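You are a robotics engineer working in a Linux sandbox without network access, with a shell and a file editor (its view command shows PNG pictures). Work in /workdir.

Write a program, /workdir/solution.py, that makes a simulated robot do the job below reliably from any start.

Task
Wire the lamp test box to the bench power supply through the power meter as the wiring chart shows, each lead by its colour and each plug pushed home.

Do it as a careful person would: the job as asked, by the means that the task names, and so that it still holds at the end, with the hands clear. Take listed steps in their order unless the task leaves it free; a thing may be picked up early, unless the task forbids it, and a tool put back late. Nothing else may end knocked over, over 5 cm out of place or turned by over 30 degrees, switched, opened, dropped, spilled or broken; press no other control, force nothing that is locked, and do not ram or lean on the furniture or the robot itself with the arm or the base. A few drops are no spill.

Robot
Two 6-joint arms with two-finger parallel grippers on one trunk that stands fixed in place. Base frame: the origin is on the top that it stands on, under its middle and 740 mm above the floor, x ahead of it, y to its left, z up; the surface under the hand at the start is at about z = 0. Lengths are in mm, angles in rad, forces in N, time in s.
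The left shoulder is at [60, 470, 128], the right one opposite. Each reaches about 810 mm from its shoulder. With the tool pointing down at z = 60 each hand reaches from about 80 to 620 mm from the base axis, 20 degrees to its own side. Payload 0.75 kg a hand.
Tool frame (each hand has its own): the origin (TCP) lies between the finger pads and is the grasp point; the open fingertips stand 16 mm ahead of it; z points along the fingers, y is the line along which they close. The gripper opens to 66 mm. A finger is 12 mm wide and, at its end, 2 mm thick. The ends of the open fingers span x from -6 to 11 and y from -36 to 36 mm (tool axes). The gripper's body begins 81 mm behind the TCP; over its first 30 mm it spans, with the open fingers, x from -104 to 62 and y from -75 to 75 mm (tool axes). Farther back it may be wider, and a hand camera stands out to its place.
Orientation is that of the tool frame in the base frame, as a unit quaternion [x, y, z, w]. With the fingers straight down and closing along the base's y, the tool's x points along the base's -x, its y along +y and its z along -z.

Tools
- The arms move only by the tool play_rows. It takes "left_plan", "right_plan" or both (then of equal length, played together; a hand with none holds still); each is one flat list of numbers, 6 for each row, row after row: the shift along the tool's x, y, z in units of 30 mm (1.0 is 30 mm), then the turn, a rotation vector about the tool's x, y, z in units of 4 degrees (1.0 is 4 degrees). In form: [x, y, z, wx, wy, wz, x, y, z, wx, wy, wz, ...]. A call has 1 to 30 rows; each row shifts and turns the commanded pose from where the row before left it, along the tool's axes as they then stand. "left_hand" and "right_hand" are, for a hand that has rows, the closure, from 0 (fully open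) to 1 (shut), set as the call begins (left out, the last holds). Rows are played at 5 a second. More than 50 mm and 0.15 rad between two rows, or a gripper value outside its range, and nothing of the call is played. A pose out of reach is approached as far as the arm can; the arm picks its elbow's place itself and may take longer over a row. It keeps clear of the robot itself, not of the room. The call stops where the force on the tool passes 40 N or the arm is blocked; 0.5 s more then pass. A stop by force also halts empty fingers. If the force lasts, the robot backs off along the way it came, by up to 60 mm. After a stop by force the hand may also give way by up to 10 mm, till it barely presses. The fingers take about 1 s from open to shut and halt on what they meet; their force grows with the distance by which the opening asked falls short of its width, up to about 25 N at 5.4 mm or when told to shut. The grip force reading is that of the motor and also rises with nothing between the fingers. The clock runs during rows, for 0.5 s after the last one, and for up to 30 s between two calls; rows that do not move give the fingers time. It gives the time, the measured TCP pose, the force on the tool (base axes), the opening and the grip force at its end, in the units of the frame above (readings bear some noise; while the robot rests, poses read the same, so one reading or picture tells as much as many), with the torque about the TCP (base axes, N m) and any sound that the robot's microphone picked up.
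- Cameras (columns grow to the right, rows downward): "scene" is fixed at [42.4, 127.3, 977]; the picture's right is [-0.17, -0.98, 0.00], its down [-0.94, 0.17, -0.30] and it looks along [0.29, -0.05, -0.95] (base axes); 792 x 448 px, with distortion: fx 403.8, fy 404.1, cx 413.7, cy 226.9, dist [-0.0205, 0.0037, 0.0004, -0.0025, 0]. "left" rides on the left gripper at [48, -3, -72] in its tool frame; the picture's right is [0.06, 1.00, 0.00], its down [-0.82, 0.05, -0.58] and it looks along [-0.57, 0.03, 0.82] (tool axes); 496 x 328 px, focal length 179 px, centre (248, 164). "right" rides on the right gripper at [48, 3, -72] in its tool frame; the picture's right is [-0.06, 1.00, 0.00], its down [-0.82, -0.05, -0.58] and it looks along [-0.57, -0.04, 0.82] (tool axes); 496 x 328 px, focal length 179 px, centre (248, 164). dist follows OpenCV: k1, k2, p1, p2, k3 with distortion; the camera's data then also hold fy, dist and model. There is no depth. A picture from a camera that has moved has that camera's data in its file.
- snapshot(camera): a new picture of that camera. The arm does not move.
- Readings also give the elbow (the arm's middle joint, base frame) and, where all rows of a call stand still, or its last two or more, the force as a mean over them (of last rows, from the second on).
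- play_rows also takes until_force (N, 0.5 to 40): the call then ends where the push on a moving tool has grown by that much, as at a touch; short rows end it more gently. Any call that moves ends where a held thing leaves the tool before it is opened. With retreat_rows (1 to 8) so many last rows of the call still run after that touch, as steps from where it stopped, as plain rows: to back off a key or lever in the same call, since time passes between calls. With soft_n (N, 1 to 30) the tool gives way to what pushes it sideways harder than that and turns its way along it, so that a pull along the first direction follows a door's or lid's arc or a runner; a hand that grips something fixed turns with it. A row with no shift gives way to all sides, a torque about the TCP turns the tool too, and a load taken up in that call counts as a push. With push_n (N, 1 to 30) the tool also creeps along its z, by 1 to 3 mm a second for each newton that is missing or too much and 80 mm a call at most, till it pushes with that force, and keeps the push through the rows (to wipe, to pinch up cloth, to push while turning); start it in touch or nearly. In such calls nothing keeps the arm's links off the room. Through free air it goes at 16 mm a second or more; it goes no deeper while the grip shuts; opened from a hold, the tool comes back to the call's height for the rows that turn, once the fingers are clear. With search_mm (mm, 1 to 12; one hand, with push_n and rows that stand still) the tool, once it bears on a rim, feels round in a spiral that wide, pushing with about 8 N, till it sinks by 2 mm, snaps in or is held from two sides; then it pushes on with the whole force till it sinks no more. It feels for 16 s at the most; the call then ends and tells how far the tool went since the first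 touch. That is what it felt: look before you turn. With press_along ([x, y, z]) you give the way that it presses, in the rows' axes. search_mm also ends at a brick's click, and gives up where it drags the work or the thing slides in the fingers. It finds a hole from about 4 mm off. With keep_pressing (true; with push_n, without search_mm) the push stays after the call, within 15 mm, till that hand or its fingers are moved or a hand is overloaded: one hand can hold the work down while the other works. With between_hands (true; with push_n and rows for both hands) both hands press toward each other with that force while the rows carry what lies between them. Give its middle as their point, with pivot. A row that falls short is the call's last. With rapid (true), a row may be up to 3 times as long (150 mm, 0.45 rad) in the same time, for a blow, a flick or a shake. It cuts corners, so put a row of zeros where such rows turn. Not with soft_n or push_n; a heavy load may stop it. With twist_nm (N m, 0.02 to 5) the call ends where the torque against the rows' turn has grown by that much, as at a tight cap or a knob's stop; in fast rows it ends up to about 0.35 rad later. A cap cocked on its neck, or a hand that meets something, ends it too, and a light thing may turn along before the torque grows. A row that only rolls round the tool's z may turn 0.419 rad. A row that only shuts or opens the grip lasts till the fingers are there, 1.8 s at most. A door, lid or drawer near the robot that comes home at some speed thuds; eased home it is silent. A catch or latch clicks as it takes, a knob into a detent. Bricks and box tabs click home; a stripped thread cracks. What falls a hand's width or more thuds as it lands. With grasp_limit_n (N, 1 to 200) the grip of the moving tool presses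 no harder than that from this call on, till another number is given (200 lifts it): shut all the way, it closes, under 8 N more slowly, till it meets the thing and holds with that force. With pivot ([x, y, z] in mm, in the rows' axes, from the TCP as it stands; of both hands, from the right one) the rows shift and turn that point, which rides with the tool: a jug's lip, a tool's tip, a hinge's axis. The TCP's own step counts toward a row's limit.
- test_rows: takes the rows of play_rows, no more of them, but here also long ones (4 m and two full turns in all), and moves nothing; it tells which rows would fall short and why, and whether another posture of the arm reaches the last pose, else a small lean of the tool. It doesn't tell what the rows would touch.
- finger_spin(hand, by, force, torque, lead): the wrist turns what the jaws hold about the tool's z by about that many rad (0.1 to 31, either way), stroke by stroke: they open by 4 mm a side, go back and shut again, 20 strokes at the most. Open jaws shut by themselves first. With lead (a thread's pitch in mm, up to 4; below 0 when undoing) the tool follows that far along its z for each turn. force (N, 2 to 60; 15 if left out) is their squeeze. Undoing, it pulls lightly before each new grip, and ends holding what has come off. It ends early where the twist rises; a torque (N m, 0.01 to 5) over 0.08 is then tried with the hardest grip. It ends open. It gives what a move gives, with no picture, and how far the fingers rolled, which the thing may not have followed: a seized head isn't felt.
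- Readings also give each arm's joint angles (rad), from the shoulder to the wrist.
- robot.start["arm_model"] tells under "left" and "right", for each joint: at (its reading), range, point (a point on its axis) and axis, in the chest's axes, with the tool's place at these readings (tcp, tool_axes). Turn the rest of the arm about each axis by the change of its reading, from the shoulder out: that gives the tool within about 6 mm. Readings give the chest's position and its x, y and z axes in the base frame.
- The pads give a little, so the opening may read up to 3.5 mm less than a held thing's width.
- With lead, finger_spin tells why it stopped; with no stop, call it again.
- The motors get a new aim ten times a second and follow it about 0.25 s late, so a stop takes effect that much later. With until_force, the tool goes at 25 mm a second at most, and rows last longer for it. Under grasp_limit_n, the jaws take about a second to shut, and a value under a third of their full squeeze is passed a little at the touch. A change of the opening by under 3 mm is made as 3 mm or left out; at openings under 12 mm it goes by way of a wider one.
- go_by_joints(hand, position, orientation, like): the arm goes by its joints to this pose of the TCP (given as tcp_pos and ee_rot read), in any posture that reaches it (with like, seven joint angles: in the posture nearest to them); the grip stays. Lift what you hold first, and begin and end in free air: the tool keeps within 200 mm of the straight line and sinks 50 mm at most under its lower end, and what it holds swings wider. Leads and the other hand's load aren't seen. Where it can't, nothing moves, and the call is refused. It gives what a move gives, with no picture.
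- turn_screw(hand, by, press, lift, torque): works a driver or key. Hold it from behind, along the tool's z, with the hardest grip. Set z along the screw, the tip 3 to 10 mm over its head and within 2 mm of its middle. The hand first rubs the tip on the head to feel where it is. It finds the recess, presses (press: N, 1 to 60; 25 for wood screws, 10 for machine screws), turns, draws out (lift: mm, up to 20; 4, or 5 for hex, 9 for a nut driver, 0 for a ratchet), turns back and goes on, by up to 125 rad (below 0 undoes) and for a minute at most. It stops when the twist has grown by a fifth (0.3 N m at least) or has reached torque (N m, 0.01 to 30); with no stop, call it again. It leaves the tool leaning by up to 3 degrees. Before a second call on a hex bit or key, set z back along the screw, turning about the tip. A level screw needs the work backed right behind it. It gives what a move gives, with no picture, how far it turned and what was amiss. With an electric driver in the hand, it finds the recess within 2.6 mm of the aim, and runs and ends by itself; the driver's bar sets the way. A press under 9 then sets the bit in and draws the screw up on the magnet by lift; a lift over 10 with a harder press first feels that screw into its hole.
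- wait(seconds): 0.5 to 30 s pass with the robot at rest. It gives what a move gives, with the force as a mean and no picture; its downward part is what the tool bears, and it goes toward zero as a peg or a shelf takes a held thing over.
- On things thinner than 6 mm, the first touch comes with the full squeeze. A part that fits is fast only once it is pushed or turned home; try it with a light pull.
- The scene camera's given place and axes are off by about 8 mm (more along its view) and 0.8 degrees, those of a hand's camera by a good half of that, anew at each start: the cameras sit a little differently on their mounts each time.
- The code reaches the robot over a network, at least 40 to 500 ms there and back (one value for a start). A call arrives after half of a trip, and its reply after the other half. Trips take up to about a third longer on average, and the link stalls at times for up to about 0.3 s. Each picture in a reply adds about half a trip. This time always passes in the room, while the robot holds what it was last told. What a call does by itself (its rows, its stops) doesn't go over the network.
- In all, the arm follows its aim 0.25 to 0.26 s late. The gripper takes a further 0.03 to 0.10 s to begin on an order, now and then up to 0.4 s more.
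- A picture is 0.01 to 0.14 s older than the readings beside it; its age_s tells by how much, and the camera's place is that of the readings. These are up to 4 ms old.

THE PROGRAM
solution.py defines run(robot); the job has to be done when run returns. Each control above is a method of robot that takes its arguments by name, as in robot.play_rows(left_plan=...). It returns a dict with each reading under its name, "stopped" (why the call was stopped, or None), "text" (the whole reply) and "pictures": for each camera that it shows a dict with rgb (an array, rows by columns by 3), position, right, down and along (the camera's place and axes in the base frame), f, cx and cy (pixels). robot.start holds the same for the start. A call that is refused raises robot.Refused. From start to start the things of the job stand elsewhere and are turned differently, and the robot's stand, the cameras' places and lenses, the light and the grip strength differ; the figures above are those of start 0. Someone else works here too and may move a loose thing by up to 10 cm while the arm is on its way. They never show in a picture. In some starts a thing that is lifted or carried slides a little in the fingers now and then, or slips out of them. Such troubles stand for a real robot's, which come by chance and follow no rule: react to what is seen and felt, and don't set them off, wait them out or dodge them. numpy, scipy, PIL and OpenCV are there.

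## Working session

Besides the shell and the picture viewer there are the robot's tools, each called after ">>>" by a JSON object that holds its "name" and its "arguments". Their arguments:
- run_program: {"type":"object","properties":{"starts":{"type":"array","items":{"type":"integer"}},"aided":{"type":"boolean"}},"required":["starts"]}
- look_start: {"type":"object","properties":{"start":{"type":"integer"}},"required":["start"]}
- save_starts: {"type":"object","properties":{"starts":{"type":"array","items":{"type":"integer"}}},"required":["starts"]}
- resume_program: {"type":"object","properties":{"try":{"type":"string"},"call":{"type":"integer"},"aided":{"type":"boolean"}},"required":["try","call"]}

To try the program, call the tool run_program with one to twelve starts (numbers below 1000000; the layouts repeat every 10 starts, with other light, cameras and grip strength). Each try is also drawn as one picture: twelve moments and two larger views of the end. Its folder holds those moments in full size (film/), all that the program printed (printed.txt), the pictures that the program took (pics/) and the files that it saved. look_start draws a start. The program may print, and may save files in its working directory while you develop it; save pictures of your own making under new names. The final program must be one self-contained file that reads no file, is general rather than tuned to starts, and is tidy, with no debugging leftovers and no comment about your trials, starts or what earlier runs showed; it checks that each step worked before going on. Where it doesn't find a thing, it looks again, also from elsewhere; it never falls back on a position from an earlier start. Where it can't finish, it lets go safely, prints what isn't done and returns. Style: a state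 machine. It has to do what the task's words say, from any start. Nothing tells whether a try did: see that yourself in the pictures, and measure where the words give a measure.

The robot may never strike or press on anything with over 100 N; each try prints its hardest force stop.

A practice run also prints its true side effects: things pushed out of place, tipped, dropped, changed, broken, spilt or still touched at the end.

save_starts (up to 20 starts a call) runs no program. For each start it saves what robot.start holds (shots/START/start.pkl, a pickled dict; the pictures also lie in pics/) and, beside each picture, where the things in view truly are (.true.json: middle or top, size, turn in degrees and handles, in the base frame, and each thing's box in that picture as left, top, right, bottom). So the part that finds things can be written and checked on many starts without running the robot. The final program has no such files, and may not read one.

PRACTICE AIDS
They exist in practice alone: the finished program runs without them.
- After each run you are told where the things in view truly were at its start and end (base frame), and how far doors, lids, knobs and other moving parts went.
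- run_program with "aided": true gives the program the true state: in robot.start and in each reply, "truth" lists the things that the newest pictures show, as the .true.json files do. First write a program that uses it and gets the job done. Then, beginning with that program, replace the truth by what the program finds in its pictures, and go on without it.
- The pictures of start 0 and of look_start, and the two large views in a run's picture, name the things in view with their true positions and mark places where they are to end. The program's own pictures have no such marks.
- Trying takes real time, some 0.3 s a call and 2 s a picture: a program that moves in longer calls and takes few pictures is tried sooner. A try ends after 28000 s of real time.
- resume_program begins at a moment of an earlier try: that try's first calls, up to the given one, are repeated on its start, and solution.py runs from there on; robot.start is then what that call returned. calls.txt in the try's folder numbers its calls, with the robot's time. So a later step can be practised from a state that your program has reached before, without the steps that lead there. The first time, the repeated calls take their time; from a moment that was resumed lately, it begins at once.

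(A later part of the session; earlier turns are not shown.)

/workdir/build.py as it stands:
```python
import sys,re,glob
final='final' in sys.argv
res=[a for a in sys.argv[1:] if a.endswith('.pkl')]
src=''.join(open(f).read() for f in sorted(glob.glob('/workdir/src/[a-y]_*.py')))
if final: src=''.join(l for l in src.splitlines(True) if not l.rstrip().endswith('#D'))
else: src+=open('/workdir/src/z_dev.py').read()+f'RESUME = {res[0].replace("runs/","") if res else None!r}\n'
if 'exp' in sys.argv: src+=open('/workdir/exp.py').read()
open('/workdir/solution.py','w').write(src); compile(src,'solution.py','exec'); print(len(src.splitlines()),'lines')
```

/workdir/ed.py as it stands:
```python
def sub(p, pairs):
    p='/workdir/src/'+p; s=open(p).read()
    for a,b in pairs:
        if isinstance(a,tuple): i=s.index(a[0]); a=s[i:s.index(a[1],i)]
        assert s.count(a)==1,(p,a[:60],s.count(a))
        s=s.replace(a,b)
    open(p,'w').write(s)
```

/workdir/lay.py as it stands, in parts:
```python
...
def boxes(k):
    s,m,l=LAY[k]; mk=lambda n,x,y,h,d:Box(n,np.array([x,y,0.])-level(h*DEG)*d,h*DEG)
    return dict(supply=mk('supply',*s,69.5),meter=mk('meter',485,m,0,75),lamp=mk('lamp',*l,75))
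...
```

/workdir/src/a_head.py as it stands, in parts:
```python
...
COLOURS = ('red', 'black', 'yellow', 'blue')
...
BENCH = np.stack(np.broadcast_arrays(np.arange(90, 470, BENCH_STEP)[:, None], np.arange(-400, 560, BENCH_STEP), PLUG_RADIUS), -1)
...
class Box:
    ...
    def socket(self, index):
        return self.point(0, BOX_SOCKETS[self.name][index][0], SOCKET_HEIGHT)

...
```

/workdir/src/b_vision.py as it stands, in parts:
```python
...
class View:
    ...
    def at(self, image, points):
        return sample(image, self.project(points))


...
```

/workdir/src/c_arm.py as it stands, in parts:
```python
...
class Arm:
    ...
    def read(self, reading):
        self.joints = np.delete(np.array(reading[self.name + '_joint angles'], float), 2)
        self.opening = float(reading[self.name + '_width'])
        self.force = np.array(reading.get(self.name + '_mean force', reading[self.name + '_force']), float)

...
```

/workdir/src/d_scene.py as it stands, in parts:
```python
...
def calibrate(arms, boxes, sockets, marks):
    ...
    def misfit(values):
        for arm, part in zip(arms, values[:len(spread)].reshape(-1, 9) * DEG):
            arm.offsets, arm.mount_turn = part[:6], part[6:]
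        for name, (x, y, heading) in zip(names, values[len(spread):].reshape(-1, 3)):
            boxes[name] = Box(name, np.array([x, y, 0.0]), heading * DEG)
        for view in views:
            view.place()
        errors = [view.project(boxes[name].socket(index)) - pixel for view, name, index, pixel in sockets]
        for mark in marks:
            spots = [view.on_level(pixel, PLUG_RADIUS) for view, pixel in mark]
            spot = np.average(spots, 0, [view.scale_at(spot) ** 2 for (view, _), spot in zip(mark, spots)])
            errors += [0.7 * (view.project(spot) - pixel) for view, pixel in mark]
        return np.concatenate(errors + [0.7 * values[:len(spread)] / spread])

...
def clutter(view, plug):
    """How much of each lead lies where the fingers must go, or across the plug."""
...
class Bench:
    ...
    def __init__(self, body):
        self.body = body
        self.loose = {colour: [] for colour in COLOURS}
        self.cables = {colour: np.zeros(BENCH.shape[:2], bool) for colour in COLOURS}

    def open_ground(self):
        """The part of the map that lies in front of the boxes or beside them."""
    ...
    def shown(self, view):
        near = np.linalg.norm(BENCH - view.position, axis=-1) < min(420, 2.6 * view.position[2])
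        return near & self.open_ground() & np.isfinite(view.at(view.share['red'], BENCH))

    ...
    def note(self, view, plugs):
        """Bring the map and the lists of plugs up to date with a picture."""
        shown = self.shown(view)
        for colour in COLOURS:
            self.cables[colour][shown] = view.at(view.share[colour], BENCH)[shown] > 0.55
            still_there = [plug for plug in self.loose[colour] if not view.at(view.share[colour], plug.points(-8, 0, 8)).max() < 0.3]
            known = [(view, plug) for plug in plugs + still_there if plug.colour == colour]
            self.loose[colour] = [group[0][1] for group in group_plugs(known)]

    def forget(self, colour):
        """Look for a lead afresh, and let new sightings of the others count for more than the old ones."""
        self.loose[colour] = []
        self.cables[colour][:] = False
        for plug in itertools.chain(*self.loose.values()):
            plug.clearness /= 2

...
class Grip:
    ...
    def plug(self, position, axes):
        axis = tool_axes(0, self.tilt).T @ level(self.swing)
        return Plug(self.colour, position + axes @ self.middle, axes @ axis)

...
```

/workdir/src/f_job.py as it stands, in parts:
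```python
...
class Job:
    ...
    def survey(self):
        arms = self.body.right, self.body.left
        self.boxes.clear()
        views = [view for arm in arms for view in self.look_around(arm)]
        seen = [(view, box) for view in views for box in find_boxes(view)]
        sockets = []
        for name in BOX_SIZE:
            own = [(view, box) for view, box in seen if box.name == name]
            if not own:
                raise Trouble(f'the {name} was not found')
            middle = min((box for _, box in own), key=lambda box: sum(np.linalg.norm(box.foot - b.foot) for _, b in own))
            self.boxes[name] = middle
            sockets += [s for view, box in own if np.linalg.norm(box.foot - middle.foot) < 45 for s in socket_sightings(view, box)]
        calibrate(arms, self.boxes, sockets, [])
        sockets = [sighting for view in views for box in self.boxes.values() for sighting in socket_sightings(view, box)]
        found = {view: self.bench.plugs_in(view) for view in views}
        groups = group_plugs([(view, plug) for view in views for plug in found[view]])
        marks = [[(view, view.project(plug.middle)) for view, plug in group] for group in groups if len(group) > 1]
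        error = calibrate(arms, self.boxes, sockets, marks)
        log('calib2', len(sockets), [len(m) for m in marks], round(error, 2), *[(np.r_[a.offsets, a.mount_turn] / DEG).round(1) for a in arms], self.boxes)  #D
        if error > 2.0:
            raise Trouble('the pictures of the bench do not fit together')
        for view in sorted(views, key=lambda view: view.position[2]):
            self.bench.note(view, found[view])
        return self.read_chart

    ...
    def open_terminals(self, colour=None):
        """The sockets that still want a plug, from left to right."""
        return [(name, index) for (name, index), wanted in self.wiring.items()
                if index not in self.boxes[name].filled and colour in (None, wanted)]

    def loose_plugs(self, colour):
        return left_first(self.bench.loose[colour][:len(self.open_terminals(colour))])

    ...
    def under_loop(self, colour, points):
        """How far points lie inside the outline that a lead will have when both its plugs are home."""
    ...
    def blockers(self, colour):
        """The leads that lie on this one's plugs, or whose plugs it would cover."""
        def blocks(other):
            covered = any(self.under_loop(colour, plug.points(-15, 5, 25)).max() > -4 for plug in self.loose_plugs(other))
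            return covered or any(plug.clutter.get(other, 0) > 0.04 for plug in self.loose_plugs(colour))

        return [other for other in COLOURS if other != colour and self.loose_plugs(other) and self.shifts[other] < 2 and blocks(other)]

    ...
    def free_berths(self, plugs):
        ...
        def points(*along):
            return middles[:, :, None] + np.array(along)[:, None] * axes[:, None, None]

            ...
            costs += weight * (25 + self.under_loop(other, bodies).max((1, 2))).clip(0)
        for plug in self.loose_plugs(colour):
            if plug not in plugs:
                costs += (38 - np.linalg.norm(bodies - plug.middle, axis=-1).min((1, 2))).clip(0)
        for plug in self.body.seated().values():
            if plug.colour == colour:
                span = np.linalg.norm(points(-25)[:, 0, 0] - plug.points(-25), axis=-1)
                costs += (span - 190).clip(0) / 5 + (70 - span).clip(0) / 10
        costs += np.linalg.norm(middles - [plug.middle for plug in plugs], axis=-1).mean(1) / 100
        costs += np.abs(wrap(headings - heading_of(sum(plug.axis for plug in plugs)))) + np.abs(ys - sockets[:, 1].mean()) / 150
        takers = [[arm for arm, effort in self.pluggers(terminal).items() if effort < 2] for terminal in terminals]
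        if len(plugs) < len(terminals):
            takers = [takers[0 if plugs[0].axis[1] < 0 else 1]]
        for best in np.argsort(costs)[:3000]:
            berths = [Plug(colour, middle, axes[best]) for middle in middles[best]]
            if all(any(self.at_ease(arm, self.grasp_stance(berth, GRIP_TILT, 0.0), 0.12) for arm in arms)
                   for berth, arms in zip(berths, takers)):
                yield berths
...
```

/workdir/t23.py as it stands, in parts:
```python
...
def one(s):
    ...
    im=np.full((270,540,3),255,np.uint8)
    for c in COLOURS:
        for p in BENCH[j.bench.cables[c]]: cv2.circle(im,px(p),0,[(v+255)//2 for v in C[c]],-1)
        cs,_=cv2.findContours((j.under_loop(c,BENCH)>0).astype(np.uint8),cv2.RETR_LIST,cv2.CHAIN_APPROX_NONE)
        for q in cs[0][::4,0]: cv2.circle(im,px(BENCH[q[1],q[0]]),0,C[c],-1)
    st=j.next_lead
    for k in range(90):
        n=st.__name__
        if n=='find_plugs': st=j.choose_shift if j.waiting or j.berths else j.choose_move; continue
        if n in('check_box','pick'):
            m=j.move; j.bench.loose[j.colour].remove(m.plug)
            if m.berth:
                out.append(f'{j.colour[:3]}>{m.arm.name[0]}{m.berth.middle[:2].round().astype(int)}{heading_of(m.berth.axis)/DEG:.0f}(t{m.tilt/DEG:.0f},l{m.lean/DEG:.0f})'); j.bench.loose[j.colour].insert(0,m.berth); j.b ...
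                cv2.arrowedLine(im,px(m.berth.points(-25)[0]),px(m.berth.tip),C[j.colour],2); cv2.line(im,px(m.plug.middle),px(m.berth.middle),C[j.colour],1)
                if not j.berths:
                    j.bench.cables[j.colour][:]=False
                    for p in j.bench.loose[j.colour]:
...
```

View /workdir/tmp/a.png

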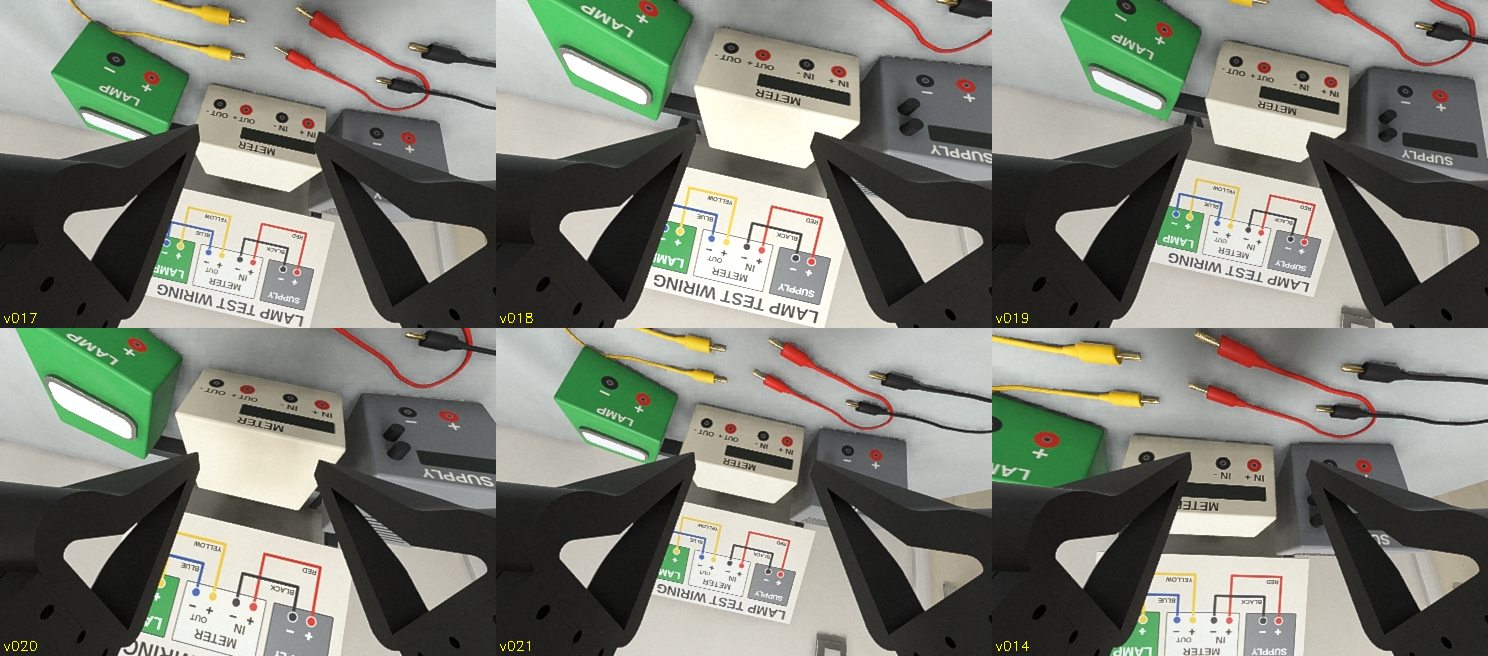

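```bash
cd /workdir && python - <<'E'
s=open('t23.py').read()
s=s.replace("        if n=='find_plugs': st","        if n=='find_plugs' and len(j.loose_plugs(j.colour))<len(j.open_terminals(j.colour)): out.append('missing '+j.colour); j.setbacks[j.colour]=8; st=j.next_lead; continue\n        if n=='find_plugs': st").replace('Pool(5)','Pool(2)')
open('t23.py','w').write(s)
E
time python t23.py
```

```text
10 red>l[285 220]-75(t24,l0) red>l[327 231]-75(t12,l20) red:ls(l0) red:lm(l0) bla:ls(l0) bla:lm(l-4) blu:rl(l0) blu:lm(l4) yel>r[237  77]75(t24,l-8) yel>r[279  66]75(t0,l-28) yel:rl(l0) yel:lm(l0)
11 yel:rl(l-20) yel:lm(l-16) red:ls(l16) red:lm(l0) blu>l[203 150]60(t24,l0) blu>l[241 128]60(t0,l-28) bla:ls(l0) bla:lm(l0) blu:rl(l0) blu:lm(l0)
22 red>l[273 294]-105(t24,l12) red>l[315 283]-105(t0,l20) red:ls(l0) red:lm(l0) bla:ls(l0) bla:lm(l0) yel:rl(l-20) yel:rm(l-4) blu:rl(l0) blu:rm(l0)
13 blu>l[201 132]75(t24,l0) blu>l[243 120]75(t12,l-12) red:ls(l12) red:lm(l0) bla:ls(l0) bla:lm(l0) yel:rl(l0) yel:lm(l0) blu:rl(l0) blu:lm(l0)
14 yel:rl(l-16) yel:rm(l0) red:ls(l-4) red:lm(l-8) bla:ls(l-8) bla:lm(l8) blu:rl(l0) blu:rm(l0)
15 bla>l[165 194]-105(t24,l0) bla>l[207 183]-105(t24,l4) red>l[272 122]-90(t12,l4) red>l[316 122]-90(t0,l16) yel:rl(l-12) yel:lm(l-16) red:ls(l0) red:lm(l0) bla:ls(l0) bla:lm(l0) blu:rl(l0) blu:lm(l12)
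16 red:ls(l0) red:lm(l-4) blu:rl(l0) blu:lm(l0) yel>l[273 147]75(t24,l0) yel>l[315 136]75(t24,l-12) yel:rl(l0) yel:lm(l0) bla:ls(l0) bla:lm(l0)
17 blu:rl(l0) blu:lm(l0) bla>l[189 164]-105(t24,l0) bla>l[231 153]-105(t24,l0) yel:rl(l-16) yel:lm(l0) red:ls(l20) red:lm(l0) bla:ls(l0) bla:lm(l0)
18 yel:rl(l0) yel:lm(l0) red:ls(l4) red:lm(l-4) missing black blu:rl(l0) blu:lm(l0)
19 blu>r[177 -67]105(t24,l0) blu>r[219 -55]105(t24,l0) yel:rl(l-20) yel:rm(l-4) blu:rl(l0) blu:rm(l0) red>l[177 185]-105(t24,l0) red>l[219 174]-105(t12,l12) bla>l[260  95]-90(t24,l0) bla>l[304  95]-90(t12,l20) bla:ls(l0) bla:lm(l0) red:ls(l0) red:lm(l0)
real	0m12.498s
user	0m21.544s
sys	0m0.362s
```

View /workdir/tmp/a.png

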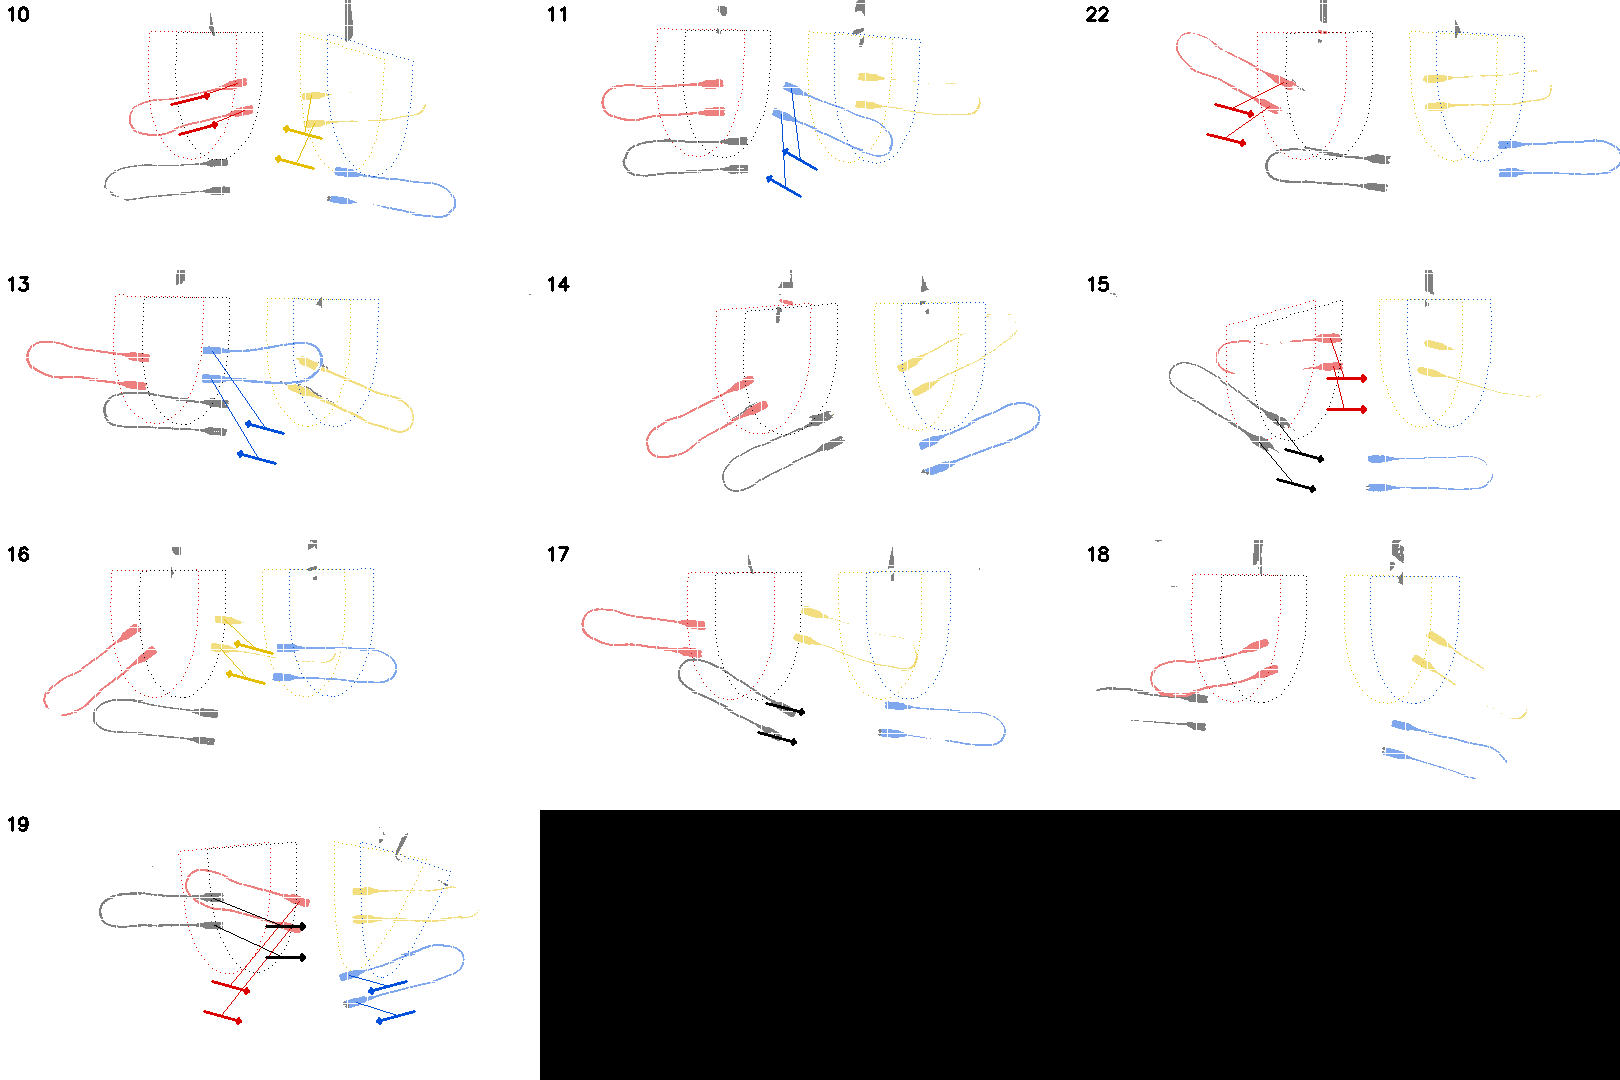

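```bash
cd /workdir && python - <<'E'
from ed import sub
sub('d_scene.py',[
('''        self.cables = {colour: np.zeros(BENCH.shape[:2], bool) for colour in COLOURS}
''','''        self.cables = {colour: np.zeros(BENCH.shape[:2], bool) for colour in COLOURS}
        self.ranges = np.full(BENCH.shape[:2], np.inf)  # from how far each point of the map was seen
'''),
('''        shown = self.shown(view)
        for colour in COLOURS:
            self.cables[colour][shown] = view.at(view.share[colour], BENCH)[shown] > 0.55
''','''        ranges = np.linalg.norm(BENCH - view.position, axis=-1)
        nearer = self.shown(view) & (ranges < self.ranges)
        self.ranges[nearer] = ranges[nearer]
        for colour in COLOURS:
            self.cables[colour][nearer] = view.at(view.share[colour], BENCH)[nearer] > 0.45
'''),
('''        self.cables[colour][:] = False
''','''        self.cables[colour][:] = False
        self.ranges[:] = np.inf
'''),
])
sub('f_job.py',[
("        for view in sorted(views, key=lambda view: view.position[2]):\n","        for view in views:\n"),
(('        """The leads that lie on this one','        return [other for'),'''        """The leads that lie on this one's plugs, or that it would cover."""
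        front = min(self.boxes[name].socket(index)[0] for (name, index), wanted in self.wiring.items() if wanted == colour)

        def blocks(other):
            cable = BENCH[self.bench.cables[other]]
            cable = cable[np.abs(cable[:, 0] - front + 70) < 50]
            if not self.body.is_begun(other) and (self.under_loop(colour, cable) > 5).sum() > 60:
                return True
            covered = any(self.under_loop(colour, plug.points(-15, 5, 25)).max() > -4 for plug in self.loose_plugs(other))
            return covered or any(plug.clutter.get(other, 0) > 0.04 for plug in self.loose_plugs(colour))

'''.replace("not self.body.is_begun(other) and","len(self.open_terminals(other)) == 2 and")),
('''        costs += np.linalg.norm(middles - [plug.middle for plug in plugs], axis=-1).mean(1) / 100
''','''        shifts = np.linalg.norm(middles - [plug.middle for plug in plugs], axis=-1).mean(1)
        costs += shifts / 100 + (40 - shifts).clip(0) / 5 * bool(self.waiting)
'''),
])
E
rm tmp/plan*.pkl; python t23.py; python build.py
```

```text
10 red>l[273 235]-75(t24,l0) red>l[315 246]-75(t0,l12) red:ls(l0) red:lm(l0) bla:ls(l0) bla:lm(l-4) blu>r[165  68]75(t24,l0) blu>l[207  57]75(t24,l0) yel:rl(l-20) yel:lm(l-4) blu:rl(l0) blu:lm(l4)
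11 red:ls(l16) red:lm(l0) blu>l[201 145]75(t24,l0) blu>l[243 133]75(t24,l-4) yel:rl(l-20) yel:lm(l-16) bla:ls(l0) bla:lm(l0) blu:rl(l0) blu:lm(l0)
22 red>l[249 294]-105(t24,l12) red>l[291 283]-105(t0,l20) red:ls(l0) red:lm(l0) bla:ls(l0) bla:lm(l0) yel:rl(l-20) yel:rm(l-4) blu:rl(l0) blu:rm(l0)
13 blu>l[201 117]75(t24,l0) blu>l[243 105]75(t12,l-12) red:ls(l12) red:lm(l0) bla:ls(l0) bla:lm(l0) yel:rl(l0) yel:lm(l0) blu:rl(l0) blu:lm(l0)
14 yel:rl(l-16) yel:rm(l0) red:ls(l-4) red:lm(l-8) bla:ls(l-8) bla:lm(l8) blu:rl(l0) blu:rm(l0)
15 bla>l[141 194]-105(t24,l0) bla>l[183 183]-105(t24,l4) red>l[272 122]-90(t12,l4) red>l[316 122]-90(t0,l16) yel:rl(l-12) yel:lm(l-16) red:ls(l0) red:lm(l0) blu:rl(l0) blu:lm(l12) bla:ls(l0) bla:lm(l0)
16 red:ls(l0) red:lm(l-4) yel>l[201 117]75(t24,l0) yel>l[243 106]75(t24,l-12) blu:rl(l0) blu:lm(l0) bla:ls(l0) bla:lm(l0) yel:rl(l0) yel:lm(l0)
17 bla>l[165 194]-105(t24,l0) bla>l[207 183]-105(t24,l0) yel:rl(l-16) yel:lm(l0) red:ls(l20) red:lm(l0) blu:rl(l0) blu:lm(l0) bla:ls(l0) bla:lm(l0)
18 yel:rl(l0) yel:lm(l0) red:ls(l4) red:lm(l-4) missing black blu:rl(l0) blu:lm(l0)
19 blu>r[177 -67]105(t24,l0) blu>r[219 -55]105(t24,l0) yel:rl(l-20) yel:rm(l-4) blu:rl(l0) blu:rm(l0) red>l[177 185]-105(t24,l0) red>l[219 174]-105(t12,l12) bla>l[260  95]-90(t24,l0) bla>l[304  95]-90(t12,l20) bla:ls(l0) bla:lm(l0) red:ls(l0) red:lm(l0)
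1933 lines
```

```bash
cd /workdir && python build.py && wc -l solution.py
```

```text
1933 lines
1933 solution.py
```

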